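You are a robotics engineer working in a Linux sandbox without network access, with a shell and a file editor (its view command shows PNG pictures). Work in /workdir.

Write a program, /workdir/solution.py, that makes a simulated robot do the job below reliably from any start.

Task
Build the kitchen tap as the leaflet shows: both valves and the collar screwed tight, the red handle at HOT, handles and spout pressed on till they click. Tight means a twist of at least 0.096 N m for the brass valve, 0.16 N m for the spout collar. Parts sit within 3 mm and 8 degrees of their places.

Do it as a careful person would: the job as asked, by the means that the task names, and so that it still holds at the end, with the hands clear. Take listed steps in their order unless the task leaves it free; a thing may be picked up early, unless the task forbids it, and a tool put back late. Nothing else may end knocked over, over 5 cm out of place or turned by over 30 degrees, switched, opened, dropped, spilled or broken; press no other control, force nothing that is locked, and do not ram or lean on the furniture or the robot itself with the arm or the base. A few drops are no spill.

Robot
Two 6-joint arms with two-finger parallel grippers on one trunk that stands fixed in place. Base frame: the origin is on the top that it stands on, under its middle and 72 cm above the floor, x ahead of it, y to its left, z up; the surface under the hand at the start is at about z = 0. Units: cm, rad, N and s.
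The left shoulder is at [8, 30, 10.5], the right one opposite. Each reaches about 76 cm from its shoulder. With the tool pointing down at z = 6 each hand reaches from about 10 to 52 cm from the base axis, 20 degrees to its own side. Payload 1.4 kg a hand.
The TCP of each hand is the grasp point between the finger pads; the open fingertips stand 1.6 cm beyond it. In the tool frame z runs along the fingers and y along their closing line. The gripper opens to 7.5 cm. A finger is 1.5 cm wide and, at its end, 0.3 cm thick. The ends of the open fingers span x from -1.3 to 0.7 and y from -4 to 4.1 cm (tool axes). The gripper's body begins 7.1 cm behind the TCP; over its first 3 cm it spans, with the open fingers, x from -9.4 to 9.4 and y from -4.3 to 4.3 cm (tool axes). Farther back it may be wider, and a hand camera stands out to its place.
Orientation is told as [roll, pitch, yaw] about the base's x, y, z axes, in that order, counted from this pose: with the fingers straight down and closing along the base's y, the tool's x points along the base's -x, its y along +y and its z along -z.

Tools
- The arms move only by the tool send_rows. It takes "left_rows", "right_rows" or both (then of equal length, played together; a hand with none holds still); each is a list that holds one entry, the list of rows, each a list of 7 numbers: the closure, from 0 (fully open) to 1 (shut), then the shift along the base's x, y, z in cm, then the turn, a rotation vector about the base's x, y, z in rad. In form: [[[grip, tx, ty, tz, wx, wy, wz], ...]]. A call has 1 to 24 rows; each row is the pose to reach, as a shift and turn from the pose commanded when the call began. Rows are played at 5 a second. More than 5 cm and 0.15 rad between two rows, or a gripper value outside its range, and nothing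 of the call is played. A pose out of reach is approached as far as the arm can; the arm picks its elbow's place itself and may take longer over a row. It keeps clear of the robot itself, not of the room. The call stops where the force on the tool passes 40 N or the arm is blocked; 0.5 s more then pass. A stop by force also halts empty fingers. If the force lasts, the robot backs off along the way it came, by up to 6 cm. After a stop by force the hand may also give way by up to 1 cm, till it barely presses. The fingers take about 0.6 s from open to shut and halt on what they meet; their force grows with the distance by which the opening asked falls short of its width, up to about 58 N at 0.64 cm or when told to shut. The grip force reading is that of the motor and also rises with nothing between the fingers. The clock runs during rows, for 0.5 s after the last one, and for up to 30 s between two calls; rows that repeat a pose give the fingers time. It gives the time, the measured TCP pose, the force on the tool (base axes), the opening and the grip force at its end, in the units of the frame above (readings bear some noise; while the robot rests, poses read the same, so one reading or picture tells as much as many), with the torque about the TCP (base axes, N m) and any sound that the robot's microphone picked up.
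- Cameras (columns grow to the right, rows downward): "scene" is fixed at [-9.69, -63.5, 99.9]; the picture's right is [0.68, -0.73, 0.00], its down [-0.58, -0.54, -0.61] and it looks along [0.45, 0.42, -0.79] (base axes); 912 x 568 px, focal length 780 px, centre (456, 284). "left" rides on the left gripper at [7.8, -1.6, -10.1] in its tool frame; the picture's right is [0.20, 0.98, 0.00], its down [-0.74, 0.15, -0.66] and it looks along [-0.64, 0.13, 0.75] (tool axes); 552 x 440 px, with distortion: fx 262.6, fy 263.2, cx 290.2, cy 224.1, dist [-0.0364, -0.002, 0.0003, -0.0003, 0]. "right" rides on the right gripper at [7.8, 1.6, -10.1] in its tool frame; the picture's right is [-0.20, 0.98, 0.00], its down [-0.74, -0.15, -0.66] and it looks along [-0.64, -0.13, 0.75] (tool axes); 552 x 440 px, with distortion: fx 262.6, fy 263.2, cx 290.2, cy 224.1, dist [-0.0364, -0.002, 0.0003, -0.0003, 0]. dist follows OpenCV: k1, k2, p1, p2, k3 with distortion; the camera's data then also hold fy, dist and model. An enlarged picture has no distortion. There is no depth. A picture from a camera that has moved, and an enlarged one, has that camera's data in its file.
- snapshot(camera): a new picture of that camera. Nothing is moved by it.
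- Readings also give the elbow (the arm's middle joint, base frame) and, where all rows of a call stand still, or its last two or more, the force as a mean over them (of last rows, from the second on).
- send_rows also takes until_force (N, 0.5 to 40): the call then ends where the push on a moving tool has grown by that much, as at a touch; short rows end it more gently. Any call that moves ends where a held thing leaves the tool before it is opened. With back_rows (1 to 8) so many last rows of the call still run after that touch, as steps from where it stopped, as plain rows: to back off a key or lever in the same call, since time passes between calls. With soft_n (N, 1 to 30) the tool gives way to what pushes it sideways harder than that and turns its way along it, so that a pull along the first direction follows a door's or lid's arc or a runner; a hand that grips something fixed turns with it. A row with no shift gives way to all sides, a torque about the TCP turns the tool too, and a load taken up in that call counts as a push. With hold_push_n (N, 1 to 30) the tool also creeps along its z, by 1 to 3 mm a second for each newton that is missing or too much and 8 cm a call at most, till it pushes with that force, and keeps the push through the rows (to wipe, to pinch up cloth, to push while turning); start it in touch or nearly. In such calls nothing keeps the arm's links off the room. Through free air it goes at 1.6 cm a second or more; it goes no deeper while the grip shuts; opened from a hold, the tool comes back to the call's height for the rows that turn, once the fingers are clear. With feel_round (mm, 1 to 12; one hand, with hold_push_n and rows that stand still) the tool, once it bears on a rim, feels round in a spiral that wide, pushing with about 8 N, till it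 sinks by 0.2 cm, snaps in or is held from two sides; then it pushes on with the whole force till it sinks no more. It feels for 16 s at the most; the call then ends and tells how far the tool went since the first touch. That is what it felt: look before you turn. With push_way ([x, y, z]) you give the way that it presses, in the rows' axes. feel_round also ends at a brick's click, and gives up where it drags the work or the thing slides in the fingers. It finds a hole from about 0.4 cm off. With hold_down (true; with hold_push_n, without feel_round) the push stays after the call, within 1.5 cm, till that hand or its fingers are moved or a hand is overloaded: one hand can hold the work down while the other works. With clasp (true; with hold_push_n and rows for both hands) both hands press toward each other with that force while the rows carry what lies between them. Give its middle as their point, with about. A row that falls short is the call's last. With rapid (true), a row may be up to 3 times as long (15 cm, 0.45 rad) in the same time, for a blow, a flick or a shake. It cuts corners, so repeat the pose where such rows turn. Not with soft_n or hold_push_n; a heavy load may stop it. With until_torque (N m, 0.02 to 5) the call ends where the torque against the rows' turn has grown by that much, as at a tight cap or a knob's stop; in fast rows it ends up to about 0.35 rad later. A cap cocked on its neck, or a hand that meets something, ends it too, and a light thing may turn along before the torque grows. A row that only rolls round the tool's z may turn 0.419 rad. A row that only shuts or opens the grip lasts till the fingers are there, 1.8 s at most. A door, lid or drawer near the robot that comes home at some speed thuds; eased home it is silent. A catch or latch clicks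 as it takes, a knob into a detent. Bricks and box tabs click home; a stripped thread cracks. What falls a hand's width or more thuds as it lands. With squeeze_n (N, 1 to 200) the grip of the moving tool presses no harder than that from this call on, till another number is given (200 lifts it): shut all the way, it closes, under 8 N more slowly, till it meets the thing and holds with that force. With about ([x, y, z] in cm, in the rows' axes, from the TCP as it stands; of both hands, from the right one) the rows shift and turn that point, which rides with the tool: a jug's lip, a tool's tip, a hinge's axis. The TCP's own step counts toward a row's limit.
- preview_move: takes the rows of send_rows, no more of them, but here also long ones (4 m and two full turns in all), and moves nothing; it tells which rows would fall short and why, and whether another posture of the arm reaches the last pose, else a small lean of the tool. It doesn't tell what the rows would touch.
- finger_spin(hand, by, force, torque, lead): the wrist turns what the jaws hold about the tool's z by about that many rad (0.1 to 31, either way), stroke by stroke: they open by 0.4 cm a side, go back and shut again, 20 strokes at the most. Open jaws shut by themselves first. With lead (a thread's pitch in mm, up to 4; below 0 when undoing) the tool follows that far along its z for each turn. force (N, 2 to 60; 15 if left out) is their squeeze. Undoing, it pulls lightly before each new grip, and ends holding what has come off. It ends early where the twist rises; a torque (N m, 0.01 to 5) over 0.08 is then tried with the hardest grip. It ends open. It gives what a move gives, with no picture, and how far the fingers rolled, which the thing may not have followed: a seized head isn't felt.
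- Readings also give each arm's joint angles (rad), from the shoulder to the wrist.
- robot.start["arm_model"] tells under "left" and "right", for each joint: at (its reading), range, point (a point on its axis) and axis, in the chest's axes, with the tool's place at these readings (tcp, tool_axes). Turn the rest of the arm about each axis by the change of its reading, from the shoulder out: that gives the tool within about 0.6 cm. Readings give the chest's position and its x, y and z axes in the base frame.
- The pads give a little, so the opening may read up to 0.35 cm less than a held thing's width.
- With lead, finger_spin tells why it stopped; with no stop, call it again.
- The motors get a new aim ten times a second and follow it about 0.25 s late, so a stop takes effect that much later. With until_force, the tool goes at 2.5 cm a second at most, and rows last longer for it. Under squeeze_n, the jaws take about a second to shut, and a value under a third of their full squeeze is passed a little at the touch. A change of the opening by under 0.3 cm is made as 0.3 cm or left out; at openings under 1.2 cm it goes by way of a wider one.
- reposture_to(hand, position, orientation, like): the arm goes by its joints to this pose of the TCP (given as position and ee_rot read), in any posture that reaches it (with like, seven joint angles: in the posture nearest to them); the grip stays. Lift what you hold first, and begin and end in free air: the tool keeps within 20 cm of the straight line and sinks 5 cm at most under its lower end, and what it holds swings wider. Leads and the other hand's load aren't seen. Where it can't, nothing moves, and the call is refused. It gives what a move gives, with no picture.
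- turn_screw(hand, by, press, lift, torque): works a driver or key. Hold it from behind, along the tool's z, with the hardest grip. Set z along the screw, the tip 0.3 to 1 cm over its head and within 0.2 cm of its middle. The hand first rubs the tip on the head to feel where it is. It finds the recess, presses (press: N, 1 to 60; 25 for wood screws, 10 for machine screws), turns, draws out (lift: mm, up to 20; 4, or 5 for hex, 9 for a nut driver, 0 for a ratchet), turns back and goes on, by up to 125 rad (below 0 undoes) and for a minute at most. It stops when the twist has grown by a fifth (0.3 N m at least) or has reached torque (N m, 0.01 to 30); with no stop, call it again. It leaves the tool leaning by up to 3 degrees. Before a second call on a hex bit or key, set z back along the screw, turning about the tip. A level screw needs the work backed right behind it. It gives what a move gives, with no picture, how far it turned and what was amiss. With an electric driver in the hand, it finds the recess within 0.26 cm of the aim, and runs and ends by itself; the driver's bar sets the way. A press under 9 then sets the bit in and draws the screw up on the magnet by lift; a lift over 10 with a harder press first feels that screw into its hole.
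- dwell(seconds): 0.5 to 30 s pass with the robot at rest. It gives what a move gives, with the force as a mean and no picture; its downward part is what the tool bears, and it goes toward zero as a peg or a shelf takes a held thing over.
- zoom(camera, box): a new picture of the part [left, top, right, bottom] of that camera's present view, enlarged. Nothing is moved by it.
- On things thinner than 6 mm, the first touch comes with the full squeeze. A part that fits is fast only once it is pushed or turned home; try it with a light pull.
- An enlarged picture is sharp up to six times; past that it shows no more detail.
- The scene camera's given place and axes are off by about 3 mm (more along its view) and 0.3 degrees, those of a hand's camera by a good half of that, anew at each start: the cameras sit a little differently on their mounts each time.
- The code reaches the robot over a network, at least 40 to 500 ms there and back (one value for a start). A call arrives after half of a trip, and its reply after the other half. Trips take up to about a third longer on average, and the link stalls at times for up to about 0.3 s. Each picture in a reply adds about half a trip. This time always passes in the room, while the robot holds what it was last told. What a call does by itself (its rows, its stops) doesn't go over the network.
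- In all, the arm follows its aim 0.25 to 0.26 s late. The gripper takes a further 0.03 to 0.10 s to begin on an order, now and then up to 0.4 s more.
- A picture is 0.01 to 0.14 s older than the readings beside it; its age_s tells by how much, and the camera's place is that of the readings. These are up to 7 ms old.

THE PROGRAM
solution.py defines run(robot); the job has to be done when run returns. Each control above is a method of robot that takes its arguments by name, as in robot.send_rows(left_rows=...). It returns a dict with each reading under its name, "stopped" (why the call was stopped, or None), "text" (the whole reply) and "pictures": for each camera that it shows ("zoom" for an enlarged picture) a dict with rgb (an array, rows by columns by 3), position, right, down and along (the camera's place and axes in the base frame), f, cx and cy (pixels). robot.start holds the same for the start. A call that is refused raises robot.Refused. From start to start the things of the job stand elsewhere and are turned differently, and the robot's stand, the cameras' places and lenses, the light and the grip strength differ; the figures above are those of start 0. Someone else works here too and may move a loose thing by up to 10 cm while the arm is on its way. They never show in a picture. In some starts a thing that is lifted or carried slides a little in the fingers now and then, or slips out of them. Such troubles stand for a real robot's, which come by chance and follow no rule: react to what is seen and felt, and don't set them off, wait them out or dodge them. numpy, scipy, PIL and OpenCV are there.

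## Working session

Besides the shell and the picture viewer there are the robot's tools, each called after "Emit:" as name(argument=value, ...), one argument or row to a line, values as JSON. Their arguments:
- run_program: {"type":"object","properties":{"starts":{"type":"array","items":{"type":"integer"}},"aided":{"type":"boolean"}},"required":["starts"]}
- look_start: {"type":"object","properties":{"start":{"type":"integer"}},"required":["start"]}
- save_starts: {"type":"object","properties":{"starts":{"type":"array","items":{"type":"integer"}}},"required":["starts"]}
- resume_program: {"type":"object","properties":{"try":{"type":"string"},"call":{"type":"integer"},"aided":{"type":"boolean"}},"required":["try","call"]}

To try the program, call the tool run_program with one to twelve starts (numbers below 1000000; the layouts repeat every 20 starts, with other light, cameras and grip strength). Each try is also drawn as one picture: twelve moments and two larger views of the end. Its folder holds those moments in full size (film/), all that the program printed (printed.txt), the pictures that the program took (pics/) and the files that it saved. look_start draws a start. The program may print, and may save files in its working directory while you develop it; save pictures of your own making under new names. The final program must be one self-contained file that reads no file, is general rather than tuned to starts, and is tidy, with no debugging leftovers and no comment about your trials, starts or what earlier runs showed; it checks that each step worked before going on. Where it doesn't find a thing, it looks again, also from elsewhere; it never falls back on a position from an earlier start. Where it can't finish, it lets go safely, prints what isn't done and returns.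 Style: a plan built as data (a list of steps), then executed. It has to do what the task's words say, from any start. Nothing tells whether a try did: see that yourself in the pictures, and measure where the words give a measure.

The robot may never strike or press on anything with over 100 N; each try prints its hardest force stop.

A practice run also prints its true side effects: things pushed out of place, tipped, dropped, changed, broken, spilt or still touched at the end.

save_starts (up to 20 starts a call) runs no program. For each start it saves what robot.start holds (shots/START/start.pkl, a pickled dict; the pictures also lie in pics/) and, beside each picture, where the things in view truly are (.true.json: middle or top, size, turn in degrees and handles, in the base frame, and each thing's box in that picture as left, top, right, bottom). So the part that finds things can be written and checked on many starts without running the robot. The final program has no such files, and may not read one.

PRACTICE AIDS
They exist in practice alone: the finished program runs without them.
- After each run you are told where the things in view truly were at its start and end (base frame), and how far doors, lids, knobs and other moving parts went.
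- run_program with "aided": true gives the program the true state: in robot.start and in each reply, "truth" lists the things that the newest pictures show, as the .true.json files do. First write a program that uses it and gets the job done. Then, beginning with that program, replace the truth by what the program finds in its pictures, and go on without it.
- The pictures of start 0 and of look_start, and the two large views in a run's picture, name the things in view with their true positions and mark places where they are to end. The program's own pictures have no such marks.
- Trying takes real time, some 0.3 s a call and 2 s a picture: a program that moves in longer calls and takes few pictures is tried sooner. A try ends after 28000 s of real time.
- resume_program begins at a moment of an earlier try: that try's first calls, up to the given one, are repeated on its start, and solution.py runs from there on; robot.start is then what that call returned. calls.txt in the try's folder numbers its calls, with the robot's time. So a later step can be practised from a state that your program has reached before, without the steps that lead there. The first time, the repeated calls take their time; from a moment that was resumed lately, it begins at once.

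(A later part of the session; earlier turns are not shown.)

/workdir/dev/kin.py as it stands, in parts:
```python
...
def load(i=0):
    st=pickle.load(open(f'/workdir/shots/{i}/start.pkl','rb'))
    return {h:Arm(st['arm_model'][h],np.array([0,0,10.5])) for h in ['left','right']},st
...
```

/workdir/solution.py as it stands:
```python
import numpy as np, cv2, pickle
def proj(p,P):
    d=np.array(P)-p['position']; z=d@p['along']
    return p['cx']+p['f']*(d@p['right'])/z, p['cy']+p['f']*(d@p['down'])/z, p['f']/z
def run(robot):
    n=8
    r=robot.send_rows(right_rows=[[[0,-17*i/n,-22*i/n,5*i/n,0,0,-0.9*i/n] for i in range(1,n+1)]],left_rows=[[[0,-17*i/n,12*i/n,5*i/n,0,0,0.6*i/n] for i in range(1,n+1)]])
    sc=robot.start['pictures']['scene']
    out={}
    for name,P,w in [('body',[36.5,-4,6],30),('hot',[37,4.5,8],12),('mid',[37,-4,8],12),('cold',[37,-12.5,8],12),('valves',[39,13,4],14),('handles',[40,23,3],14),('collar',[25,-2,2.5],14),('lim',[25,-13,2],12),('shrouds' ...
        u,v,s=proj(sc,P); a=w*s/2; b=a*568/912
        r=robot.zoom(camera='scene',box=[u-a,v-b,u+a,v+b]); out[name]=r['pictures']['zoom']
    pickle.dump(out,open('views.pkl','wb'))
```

Emit:
run_program(
  starts=[7,19,2,18],
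)

```text
start 7: the program ran to its end; ended at 9 s after 13 calls; force stops 0; side effects: none; picture: runs/004_start7/film.png
truly, at the start (base frame, cm): valve shroud middle [24.0, -26.8, 2.1], turned -90.0 degrees; valve shroud middle [27.5, -33.2, 2.1], turned -90.0 degrees; flow limiter middle [25.0, -13.0, 1.8], turned -90.0 degrees; spout bush middle [25.0, -5.5, 2.6], turned -90.0 degrees; brass valve middle [35.5, 13.0, 3.9], turned -90.0 degrees; red tap handle middle [42.5, 19.7, 2.7], turned -90.0 degrees; brass valve middle [42.8, 13.0, 3.9], turned -90.0 degrees; blue tap handle middle [38.3, 25.7, 2.7], turned -90.0 degrees; spout collar middle [25.0, 2.0, 2.3], turned -90.0 degrees; swan neck spout middle [33.2, -27.0, 3.4], turned -125.0 degrees; tap leaflet middle [61.0, -44.0, 13.3], turned -90.0 degrees; tap body middle [36.5, -4.0, 6.0], turned -90.0 degrees; tap kit board middle [32.5, -4.0, 1.4], turned -90.0 degrees; vice jaw middle [41.4, 64.0, 9.3], slid to -0.2 (shut -0.2, open 5.5); worktop end piece middle [72.0, 45.0, 19.4], turned 0.0 degrees; vice handle middle [29.3, 64.0, 5.7], turned to 0.0 degrees (shut 0.0, open 4900.0)
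truly, at the end (base frame, cm): valve shroud middle [24.0, -26.8, 2.1], turned -90.0 degrees; valve shroud middle [27.5, -33.2, 2.1], turned -90.0 degrees; brass valve middle [35.5, 13.0, 3.9], turned -90.0 degrees; red tap handle middle [42.5, 19.7, 2.7], turned -90.0 degrees; brass valve middle [42.8, 13.0, 3.9], turned -90.0 degrees; blue tap handle middle [38.3, 25.7, 2.7], turned -90.0 degrees; swan neck spout middle [33.2, -27.0, 3.4], turned -125.0 degrees; orange t-shirt middle [7.7, -59.7, 4.4], its own corners (two of the hem, then the upper outer ends) [[-1.7, -60.5, 0.3], [8.7, -57.9, 0.2], [-0.4, -72.6, 1.2], [0.8, -53.8, 0.1]], the middle of its top edge [18.7, -62.9, 0.5], 12% lying open; vice handle middle [29.3, 64.0, 5.7], turned to 0.0 degrees (shut 0.0, open 4900.0); vice jaw middle [41.4, 64.0, 9.3], slid to -0.2 (shut -0.2, open 5.5); tap leaflet middle [61.0, -44.0, 13.3], turned -90.0 degrees
truly, parts that move: vice jaw slides from -2 (shut) to 55 (open) mm: -2 at the start, -2 to -2 on the way, -2 at the end; vice handle turns from 0 (shut) to 4900 (open) degrees: 0 at the start, 0 to 0 on the way, 0 at the end

start 19: the program ran to its end; ended at 10 s after 13 calls; force stops 0; side effects: none; picture: runs/004_start19/film.png
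truly, at the start (base frame, cm): valve shroud middle [24.0, -26.8, 2.1], turned -90.0 degrees; valve shroud middle [27.5, -33.2, 2.1], turned -90.0 degrees; flow limiter middle [25.0, -13.0, 1.8], turned -90.0 degrees; spout bush middle [25.0, -5.5, 2.6], turned -90.0 degrees; brass valve middle [35.5, 13.0, 3.9], turned -90.0 degrees; red tap handle middle [42.5, 19.7, 2.7], turned -90.0 degrees; brass valve middle [42.8, 13.0, 3.9], turned -90.0 degrees; blue tap handle middle [38.3, 25.7, 2.7], turned -90.0 degrees; spout collar middle [25.0, 2.0, 2.3], turned -90.0 degrees; swan neck spout middle [33.2, -27.0, 3.4], turned -125.0 degrees; tap leaflet middle [58.4, -44.3, 13.3], turned -91.0 degrees; tap body middle [36.5, -4.0, 6.0], turned -90.0 degrees; tap kit board middle [32.5, -4.0, 1.4], turned -90.0 degrees; vice jaw middle [41.4, 64.0, 9.3], slid to -0.2 (shut -0.2, open 5.5); worktop end piece middle [72.0, 45.0, 19.4], turned 0.0 degrees; orange t-shirt middle [7.7, -59.7, 4.4], its own corners (two of the hem, then the upper outer ends) [[-1.7, -60.5, 0.3], [8.7, -57.9, 0.2], [-0.4, -72.6, 1.2], [0.8, -53.8, 0.1]], the middle of its top edge [18.7, -62.9, 0.5], 12% lying open
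truly, at the end (base frame, cm): valve shroud middle [24.0, -26.8, 2.1], turned -90.0 degrees; valve shroud middle [27.5, -33.2, 2.1], turned -90.0 degrees; flow limiter middle [25.0, -13.0, 1.8], turned -90.0 degrees; spout bush middle [25.0, -5.5, 2.6], turned -90.0 degrees; brass valve middle [35.5, 13.0, 3.9], turned -90.0 degrees; red tap handle middle [42.5, 19.7, 2.7], turned -90.0 degrees; brass valve middle [42.8, 13.0, 3.9], turned -90.0 degrees; blue tap handle middle [38.3, 25.7, 2.7], turned -90.0 degrees; spout collar middle [25.0, 2.0, 2.3], turned -90.0 degrees; swan neck spout middle [33.2, -27.0, 3.4], turned -125.0 degrees; orange t-shirt middle [7.7, -59.7, 4.4], its own corners (two of the hem, then the upper outer ends) [[-1.7, -60.5, 0.3], [8.7, -57.9, 0.2], [-0.4, -72.6, 1.2], [0.8, -53.8, 0.1]], the middle of its top edge [18.7, -62.9, 0.5], 12% lying open; vice jaw middle [41.4, 64.0, 9.3], slid to -0.2 (shut -0.2, open 5.5); tap leaflet middle [58.4, -44.3, 13.3], turned -91.0 degrees
truly, parts that move: vice jaw slides from -2 (shut) to 55 (open) mm: -2 at the start, -2 to -2 on the way, -2 at the end

start 2: the program ran to its end; ended at 9 s after 13 calls; force stops 0; side effects: none; picture: runs/004_start2/film.png
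truly, at the start (base frame, cm): valve shroud middle [24.0, -26.8, 2.1], turned -90.0 degrees; valve shroud middle [27.5, -33.2, 2.1], turned -90.0 degrees; flow limiter middle [25.0, -13.0, 1.8], turned -90.0 degrees; spout bush middle [25.0, -5.5, 2.6], turned -90.0 degrees; brass valve middle [35.5, 13.0, 3.9], turned -90.0 degrees; red tap handle middle [42.5, 19.7, 2.7], turned -90.0 degrees; brass valve middle [42.8, 13.0, 3.9], turned -90.0 degrees; blue tap handle middle [38.3, 25.7, 2.7], turned -90.0 degrees; spout collar middle [25.0, 2.0, 2.3], turned -90.0 degrees; swan neck spout middle [33.2, -27.0, 3.4], turned -125.0 degrees; tap leaflet middle [60.0, -44.3, 13.3], turned -88.0 degrees; tap body middle [36.5, -4.0, 6.0], turned -90.0 degrees; tap kit board middle [32.5, -4.0, 1.4], turned -90.0 degrees; vice jaw middle [41.4, 64.0, 9.3], slid to -0.2 (shut -0.2, open 5.5); worktop end piece middle [72.0, 45.0, 19.4], turned 0.0 degrees; vice handle middle [29.3, 64.0, 5.7], turned to 0.0 degrees (shut 0.0, open 4900.0)
truly, at the end (base frame, cm): valve shroud middle [24.0, -26.8, 2.1], turned -90.0 degrees; valve shroud middle [27.5, -33.2, 2.1], turned -90.0 degrees; flow limiter middle [25.0, -13.0, 1.8], turned -90.0 degrees; spout bush middle [25.0, -5.5, 2.6], turned -90.0 degrees; brass valve middle [35.5, 13.0, 3.9], turned -90.0 degrees; red tap handle middle [42.5, 19.7, 2.7], turned -90.0 degrees; brass valve middle [42.8, 13.0, 3.9], turned -90.0 degrees; blue tap handle middle [38.3, 25.7, 2.7], turned -90.0 degrees; spout collar middle [25.0, 2.0, 2.3], turned -90.0 degrees; swan neck spout middle [33.2, -27.0, 3.4], turned -125.0 degrees; orange t-shirt middle [7.7, -59.7, 4.4], its own corners (two of the hem, then the upper outer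 ends) [[-1.7, -60.5, 0.3], [8.7, -57.9, 0.2], [-0.4, -72.6, 1.2], [0.8, -53.8, 0.1]], the middle of its top edge [18.7, -62.9, 0.5], 12% lying open; vice handle middle [29.3, 64.0, 5.7], turned to 0.0 degrees (shut 0.0, open 4900.0); vice jaw middle [41.4, 64.0, 9.3], slid to -0.2 (shut -0.2, open 5.5); folded orange t-shirt middle [18.0, -44.6, -14.6], turned -1.0 degrees; tap leaflet middle [60.0, -44.3, 13.3], turned -88.0 degrees; cross divider middle [16.9, -41.8, -23.7], turned -90.0 degrees
truly, parts that move: vice jaw slides from -2 (shut) to 55 (open) mm: -2 at the start, -2 to -2 on the way, -2 at the end; vice handle turns from 0 (shut) to 4900 (open) degrees: 0 at the start, 0 to 0 on the way, 0 at the end

start 18: the program ran to its end; ended at 7 s after 13 calls; force stops 0; side effects: none; picture: runs/004_start18/film.png
truly, at the start (base frame, cm): valve shroud middle [24.0, -26.8, 2.1], turned -90.0 degrees; valve shroud middle [27.5, -33.2, 2.1], turned -90.0 degrees; flow limiter middle [25.0, -13.0, 1.8], turned -90.0 degrees; spout bush middle [25.0, -5.5, 2.6], turned -90.0 degrees; brass valve middle [35.5, 13.0, 3.9], turned -90.0 degrees; red tap handle middle [42.5, 19.7, 2.7], turned -90.0 degrees; brass valve middle [42.8, 13.0, 3.9], turned -90.0 degrees; blue tap handle middle [38.3, 25.7, 2.7], turned -90.0 degrees; spout collar middle [25.0, 2.0, 2.3], turned -90.0 degrees; swan neck spout middle [33.2, -27.0, 3.4], turned -125.0 degrees; tap leaflet middle [58.0, -43.9, 13.3], turned -90.0 degrees; tap body middle [36.5, -4.0, 6.0], turned -90.0 degrees; tap kit board middle [32.5, -4.0, 1.4], turned -90.0 degrees; vice jaw middle [41.4, 64.0, 9.3], slid to -0.2 (shut -0.2, open 5.5); worktop end piece middle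 [72.0, 45.0, 19.4], turned 0.0 degrees; vice handle middle [29.3, 64.0, 5.7], turned to 0.0 degrees (shut 0.0, open 4900.0)
truly, at the end (base frame, cm): valve shroud middle [24.0, -26.8, 2.1], turned -90.0 degrees; flow limiter middle [25.0, -13.0, 1.8], turned -90.0 degrees; spout bush middle [25.0, -5.5, 2.6], turned -90.0 degrees; brass valve middle [35.5, 13.0, 3.9], turned -90.0 degrees; red tap handle middle [42.5, 19.7, 2.7], turned -90.0 degrees; brass valve middle [42.8, 13.0, 3.9], turned -90.0 degrees; blue tap handle middle [38.3, 25.7, 2.7], turned -90.0 degrees; spout collar middle [25.0, 2.0, 2.3], turned -90.0 degrees; swan neck spout middle [33.2, -27.0, 3.4], turned -125.0 degrees; orange t-shirt middle [7.7, -59.7, 4.4], its own corners (two of the hem, then the upper outer ends) [[-1.7, -60.5, 0.3], [8.7, -57.9, 0.2], [-0.4, -72.6, 1.2], [0.8, -53.8, 0.1]], the middle of its top edge [18.7, -62.9, 0.5], 12% lying open; vice handle middle [29.3, 64.0, 5.7], turned to 0.0 degrees (shut 0.0, open 4900.0); vice jaw middle [41.4, 64.0, 9.3], slid to -0.2 (shut -0.2, open 5.5); tap leaflet middle [58.0, -43.9, 13.3], turned -90.0 degrees
truly, parts that move: vice jaw slides from -2 (shut) to 55 (open) mm: -2 at the start, -2 to -2 on the way, -2 at the end; vice handle turns from 0 (shut) to 4900 (open) degrees: 0 at the start, 0 to 0 on the way, 0 at the end
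```

```bash
cd /workdir; cat > dev/mont.py <<'EOF'
import cv2,numpy as np
def mont(ims,cols,path,w=None,rgb=True,labels=None):
    ims=[cv2.cvtColor(i,cv2.COLOR_RGB2BGR) if rgb else i.copy() for i in ims]
    if w: ims=[cv2.resize(i,(w,int(i.shape[0]*w/i.shape[1])),interpolation=cv2.INTER_AREA if w<i.shape[1] else cv2.INTER_CUBIC) for i in ims]
    H=max(i.shape[0] for i in ims);W=max(i.shape[1] for i in ims)
    rows=(len(ims)+cols-1)//cols
    out=np.zeros((rows*H,cols*W,3),np.uint8)
    for k,i in enumerate(ims):
        if labels: cv2.putText(i,str(labels[k]),(4,16),cv2.FONT_HERSHEY_SIMPLEX,.55,(0,255,255),1,cv2.LINE_AA)
        out[k//cols*H:k//cols*H+i.shape[0],k%cols*W:k%cols*W+i.shape[1]]=i
    cv2.imwrite(path,out)
EOF
python3 -c "
import sys;sys.path.insert(0,'dev')
from mont import *;import pickle
v=pickle.load(open('runs/004_start7/views.pkl','rb'));v2=pickle.load(open('runs/004_start2/views.pkl','rb'));v3=pickle.load(open('runs/004_start18/views.pkl','rb'))
mont([v['mid']['rgb'],v2['mid']['rgb'],v2['valves']['rgb'],v2['collar']['rgb'],v['foot']['rgb'],v['spout']['rgb']],2,'tmp/a.png')
"
```

```text
(no output)
```

View /workdir/tmp/a.png

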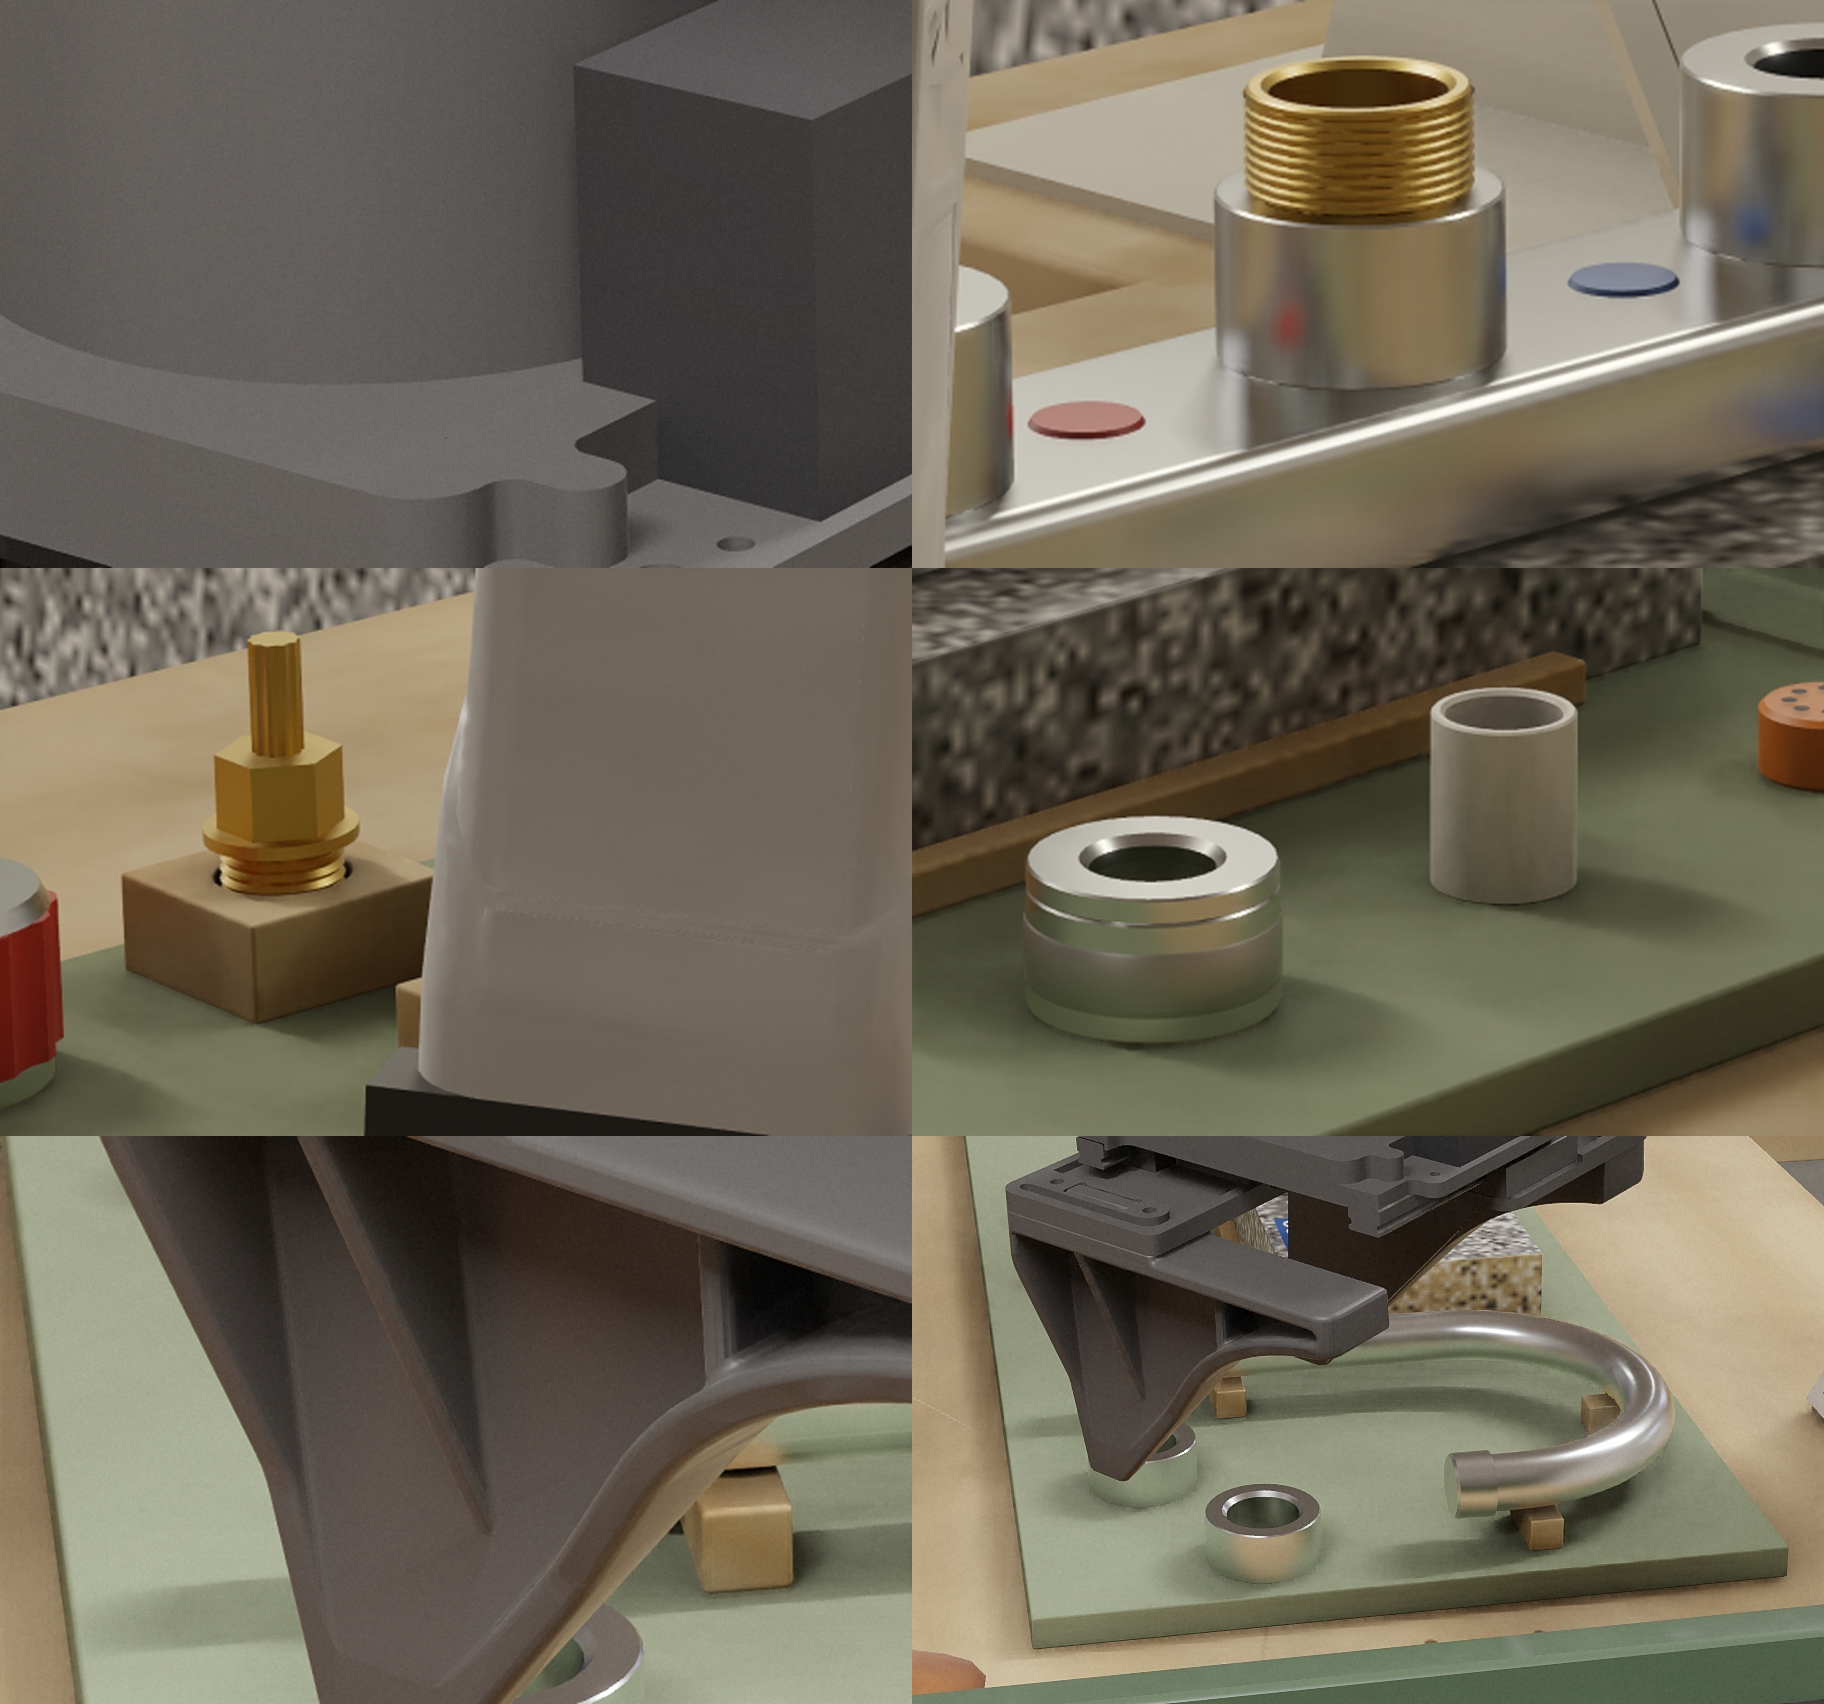

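```bash
cd /workdir; cat > dev/rect.py <<'EOF'
import cv2,numpy as np,pickle
def proj(p,P):
    d=np.asarray(P,float)-p['position']; z=d@p['along']
    return np.stack([p['cx']+p['f']*(d@p['right'])/z, p['cy']+p.get('fy',p['f'])*(d@p['down'])/z],-1)
def rect(p,O,U,V,ur,vr,s=80,step=1.0,minor=True):
    us=np.arange(ur[0],ur[1],1/s);vs=np.arange(vr[1],vr[0],-1/s)
    P=np.asarray(O,float)+us[None,:,None]*np.asarray(U,float)+vs[:,None,None]*np.asarray(V,float)
    m=proj(p,P).astype(np.float32)
    im=cv2.remap(p['rgb'],m[...,0],m[...,1],cv2.INTER_CUBIC)
    ov=im.copy()
    for u in np.arange(np.ceil(ur[0]/step)*step,ur[1],step):
        x=int(round((u-ur[0])*s));cv2.line(ov,(x,0),(x,im.shape[0]),(0,255,255),1)
    for v in np.arange(np.ceil(vr[0]/step)*step,vr[1],step):
        y=int(round((vr[1]-v)*s));cv2.line(ov,(0,y),(im.shape[1],y),(0,255,255),1)
    im=cv2.addWeighted(im,.7,ov,.3,0)
    for u in np.arange(np.ceil(ur[0]/step)*step,ur[1],step):
        cv2.putText(im,f'{u:g}',(int((u-ur[0])*s)+2,im.shape[0]-4),0,.4,(255,255,0),1)
    for v in np.arange(np.ceil(vr[0]/step)*step,vr[1],step):
        cv2.putText(im,f'{v:g}',(2,int((vr[1]-v)*s)-2),0,.4,(255,255,0),1)
    return im
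def side(p,xy,ur,vr,s=80,step=1.0):
    d=np.r_[xy,0]-p['position'];d[2]=0;d/=np.linalg.norm(d)
    return rect(p,np.r_[xy,0],[d[1],-d[0],0],[0,0,1],ur,vr,s,step)
EOF
python3 -c "
import sys;sys.path.insert(0,'dev')
from mont import *;from rect import *
v2=pickle.load(open('runs/004_start2/views.pkl','rb'));v=pickle.load(open('runs/004_start19/views.pkl','rb'))
mont([side(v2['mid'],[37,-4],(-3,3),(4,12),90),side(v2['valves'],[42.8,13],(-3,3),(0,8),90),side(v2['collar'],[25,2],(-3,3),(0,8),90)],3,'tmp/a.png')
mont([rect(v['body'],[0,0,7.0],[0,-1,0],[1,0,0],(-10,18),(28,45),55)],1,'tmp/b.png')
"
```

```text
(no output)
```

View /workdir/tmp/a.png

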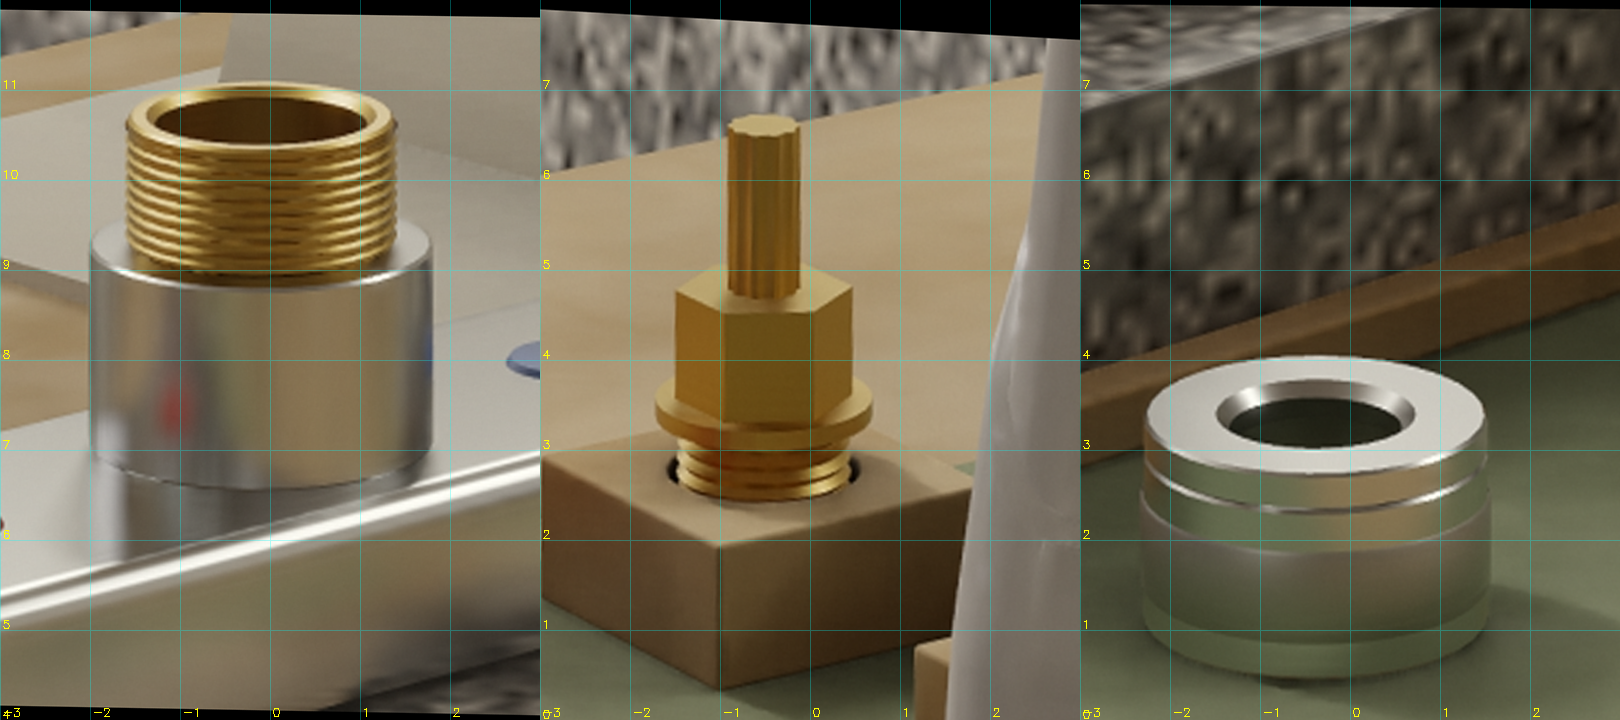

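View /workdir/tmp/b.png

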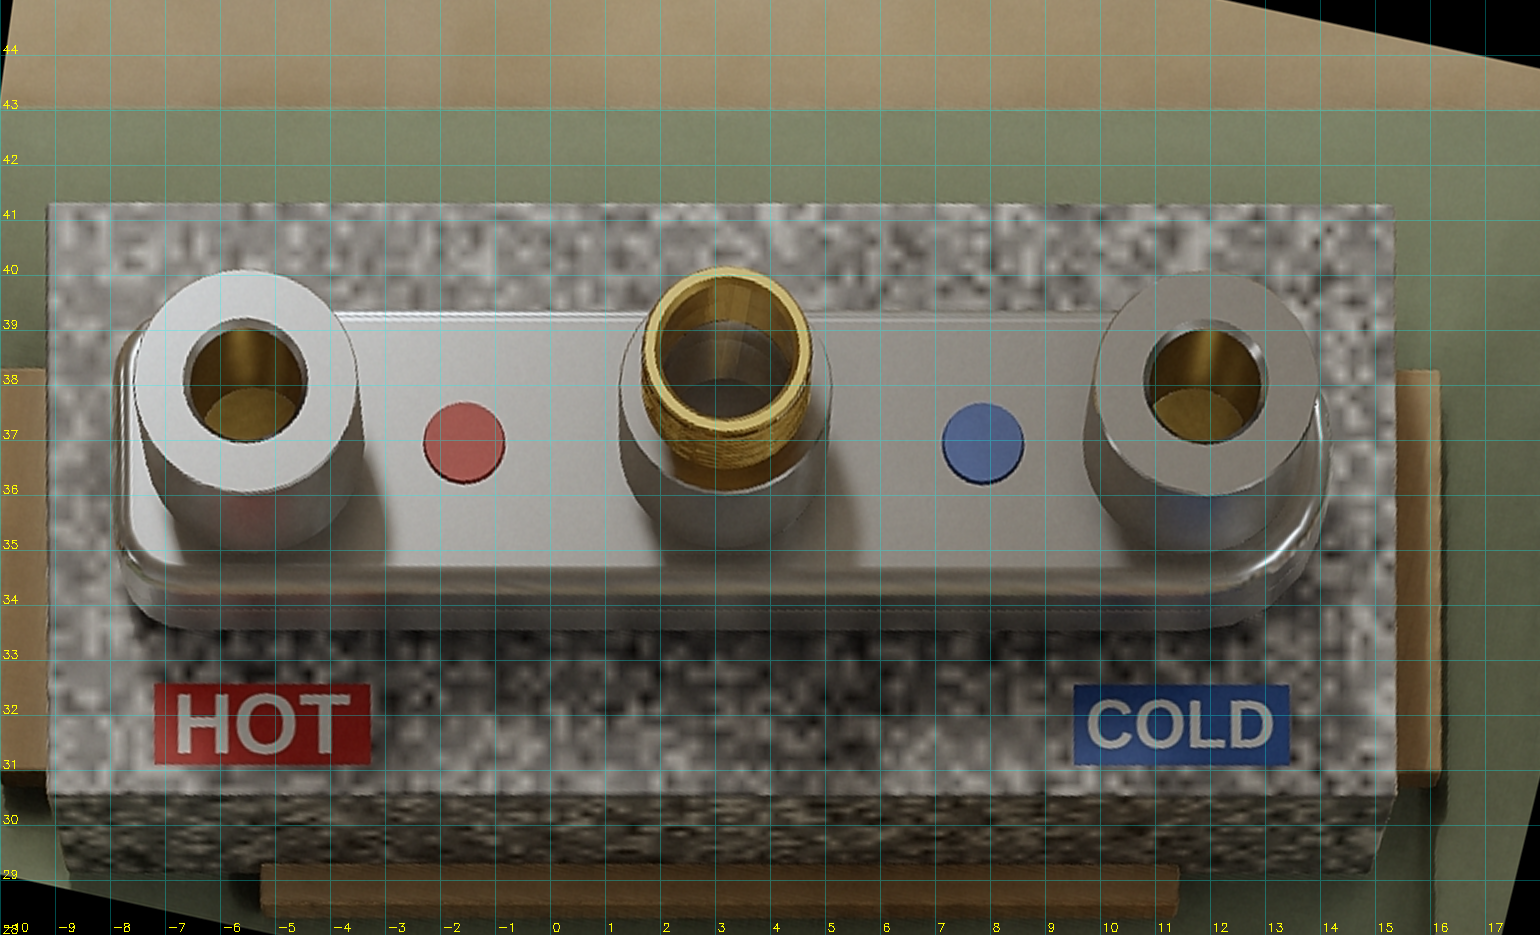

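```bash
cd /workdir; cat > dev/xl.py <<'EOF'
# experiment helpers
import numpy as np, pickle, cv2
from scipy.spatial.transform import Rotation as Rot
DOWN=np.diag([-1.,1,-1])
def pose(yaw,tilt,roll=0): return Rot.from_euler('ZYX',[yaw,-tilt,roll],degrees=True).as_matrix()@DOWN
def rR(r,h): return Rot.from_euler('xyz',r[h+'_ee_rot']).as_matrix()@DOWN
class H:
    def __init__(s,robot,h,log):
        s.robot,s.h,s.log=robot,h,log
        s.r=robot.start; s.p=np.array(s.r[h+'_position']); s.R=rR(s.r,h); s.g=0
    def go(s,p=None,R=None,g=None,n=None,hold=0,tag='',step=2.5,**kw):
        p=s.p if p is None else np.array(p,float); R=s.R if R is None else R; g=s.g if g is None else g
        d=p-s.p; w=Rot.from_matrix(R@s.R.T).as_rotvec()
        n=n or int(max(1,np.ceil(np.linalg.norm(d)/step),np.ceil(np.linalg.norm(w)/.12)))
        rows=[[g,*(d*i/n),*(w*i/n)] for i in range(1,n+1)]; rows+=[rows[-1]]*hold
        s.r=s.robot.send_rows(**{s.h+'_rows':[[list(map(float,x)) for x in rows]]},**kw)
        s.p,s.R,s.g=p,R,g
        s.log.append(dict(tag=tag,h=s.h,p=p,R=R,g=g,r={k:v for k,v in s.r.items() if k!='pictures'}))
        if s.r['stopped']: print(tag,'STOPPED',s.r['stopped'])
        return s.r
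    def pic(s,tag,box=None):
        r=s.robot.zoom(camera=s.h,box=box) if box else s.robot.snapshot(camera=s.h)
        s.log.append(dict(tag=tag,h=s.h,p=s.p,R=s.R,g=s.g,r={k:v for k,v in r.items() if k!='pictures'},pic=list(r['pictures'].values())[0]))
EOF
cat > body.py <<'EOF'
def run(robot):
    log=[]
    L=H(robot,'left',log); Rt=H(robot,'right',log)
    try:
        L.pic('s'); L.pic('s',[0,0,552,440])
        L.go([37,20,16],pose(-20,20),tag='m'); L.pic('a',[0,0,552,440])
        L.go([37,4.5,15],pose(-39,20),tag='m'); L.pic('b',[0,0,552,440]); L.pic('b',[190,70,410,245])
        for ax in range(3):
            for sg in [1]*8+[-1]*16+[1]*8:
                d=np.zeros(3); d[ax]=.15*sg
                L.go(L.p+d,tag=f'step{ax}')
            L.pic('c',[0,0,552,440])
        for yaw in (-70,-10,20):
            L.go([37,4.5,15],pose(yaw,25),tag='m'); L.pic('d',[0,0,552,440])
        L.go([37,4.5,15],pose(-39,20),g=.75,tag='m',hold=3); L.pic('e',[0,0,552,440])
        L.go(g=1,hold=3,tag='m'); L.pic('e',[190,70,410,245])
        L.go([37,13,9.5],pose(-28,15),g=.4,tag='m'); L.pic('f',[0,0,552,440])
        L.go([37,25,15],pose(0,20),g=0,tag='m')
        Rt.go([33,-25,15],pose(10,15),tag='m'); Rt.pic('g',[0,0,552,440])
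        Rt.go([37,-12.5,15],pose(30,15),tag='m'); Rt.pic('g',[0,0,552,440])
        Rt.go([37,-4,15],pose(40,20),tag='m'); Rt.pic('g',[0,0,552,440]); Rt.pic('g',[190,70,410,245])
        Rt.go([26,-8,14],pose(40,5),tag='m'); Rt.pic('g',[0,0,552,440])
        Rt.go([25,-13,5],pose(40,15),tag='m'); Rt.pic('g',[0,0,552,440])
    finally:
        pickle.dump(log,open('log.pkl','wb'))
EOF
cat dev/xl.py body.py > solution.py
```

```text
(no output)
```

Emit:
run_program(
  starts=[5],
)

```text
start 5: the program ran to its end; ended at 109 s after 130 calls; force stops 0; side effects: none; picture: runs/005_start5/film.png
truly, at the start (base frame, cm): valve shroud middle [24.0, -26.8, 2.1], turned -90.0 degrees; flow limiter middle [25.0, -13.0, 1.8], turned -90.0 degrees; spout bush middle [25.0, -5.5, 2.6], turned -90.0 degrees; brass valve middle [35.5, 13.0, 3.9], turned -90.0 degrees; red tap handle middle [42.5, 19.7, 2.7], turned -90.0 degrees; brass valve middle [42.8, 13.0, 3.9], turned -90.0 degrees; blue tap handle middle [38.3, 25.7, 2.7], turned -90.0 degrees; spout collar middle [25.0, 2.0, 2.3], turned -90.0 degrees; swan neck spout middle [33.2, -27.0, 3.4], turned -125.0 degrees; tap leaflet middle [58.6, -43.6, 13.3], turned -93.0 degrees; tap body middle [36.5, -4.0, 6.0], turned -90.0 degrees; tap kit board middle [32.5, -4.0, 1.4], turned -90.0 degrees; vice jaw middle [41.4, 64.0, 9.3], slid to -0.2 (shut -0.2, open 5.5); worktop end piece middle [72.0, 45.0, 19.4], turned 0.0 degrees; vice handle middle [29.3, 64.0, 5.7], turned to 0.0 degrees (shut 0.0, open 4900.0); orange t-shirt middle [7.7, -59.7, 4.4], its own corners (two of the hem, then the upper outer ends) [[-1.7, -60.5, 0.3], [8.7, -57.9, 0.2], [-0.4, -72.6, 1.2], [0.8, -53.8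, 0.1]], the middle of its top edge [18.7, -62.9, 0.5], 12% lying open
truly, at the end (base frame, cm): valve shroud middle [27.5, -33.2, 2.1], turned -90.0 degrees; flow limiter middle [25.0, -13.0, 1.8], turned -90.0 degrees; spout bush middle [25.0, -5.5, 2.6], turned -90.0 degrees; brass valve middle [35.5, 13.0, 3.9], turned -90.0 degrees; red tap handle middle [42.5, 19.7, 2.7], turned -90.0 degrees; brass valve middle [42.8, 13.0, 3.9], turned -90.0 degrees; blue tap handle middle [38.3, 25.7, 2.7], turned -90.0 degrees; spout collar middle [25.0, 2.0, 2.3], turned -90.0 degrees; swan neck spout middle [33.2, -27.0, 3.4], turned -125.0 degrees; tap kit board middle [32.5, -4.0, 1.4], turned -90.0 degrees; tap body middle [36.5, -4.0, 6.0], turned -90.0 degrees; vice jaw middle [41.4, 64.0, 9.3], slid to -0.2 (shut -0.2, open 5.5); worktop end piece middle [72.0, 45.0, 19.4], turned 0.0 degrees; vice handle middle [29.3, 64.0, 5.7], turned to 0.0 degrees (shut 0.0, open 4900.0)
truly, parts that move: vice jaw slides from -2 (shut) to 55 (open) mm: -2 at the start, -2 to -2 on the way, -2 at the end; vice handle turns from 0 (shut) to 4900 (open) degrees: 0 at the start, 0 to 0 on the way, 0 at the end
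```

```bash
cd /workdir; ls runs; python3 -c "
import sys;sys.path.insert(0,'dev')
from mont import *;import pickle,glob
log=pickle.load(open(sorted(glob.glob('runs/*/log.pkl'))[-1],'rb'))
P=[l for l in log if 'pic' in l]
print([(l['tag'],l['pic']['rgb'].shape,l['pic']['f'],l['pic']['cx'],l['pic']['cy']) for l in P]); print({k:v for k,v in P[1]['pic'].items() if k!='rgb'})
mont([P[i]['pic']['rgb'] for i in (2,3,4,9,12,13,14,16,18)],3,'tmp/a.png')
"
```

```text
002_start1
003_start5
004_start18
004_start19
004_start2
004_start7
005_start5
[('s', (440, 552, 3), 262.6, 290.2, 224.1), ('s', (443, 552, 3), 238.5, 292.1, 226.3), ('a', (443, 552, 3), 238.5, 292.1, 226.3), ('b', (443, 552, 3), 238.5, 292.1, 226.3), ('b', (443, 552, 3), 645.0, 250.8, 388.7), ('c', (443, 552, 3), 238.5, 292.1, 226.3), ('c', (443, 552, 3), 238.5, 292.1, 226.3), ('c', (443, 552, 3), 238.5, 292.1, 226.3), ('d', (443, 552, 3), 238.5, 292.1, 226.3), ('d', (443, 552, 3), 238.5, 292.1, 226.3), ('d', (443, 552, 3), 238.5, 292.1, 226.3), ('e', (443, 552, 3), 238.5, 292.1, 226.3), ('e', (443, 552, 3), 645.0, 250.8, 388.7), ('f', (443, 552, 3), 238.5, 292.1, 226.3), ('g', (443, 552, 3), 238.5, 292.1, 226.3), ('g', (443, 552, 3), 238.5, 292.1, 226.3), ('g', (443, 552, 3), 238.5, 292.1, 226.3), ('g', (443, 552, 3), 645.0, 250.8, 388.7), ('g', (443, 552, 3), 238.5, 292.1, 226.3), ('g', (443, 552, 3), 238.5, 292.1, 226.3)]
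{'position': array([32.22, 27.98, 22.85]), 'right': array([-0.2024,  0.9793, -0.0026]), 'down': array([0.7489, 0.1566, 0.6439]), 'along': array([ 0.6309,  0.1283, -0.7652]), 'f': 238.5, 'cx': 292.1, 'cy': 226.3, 'age_s': 0.026}
```

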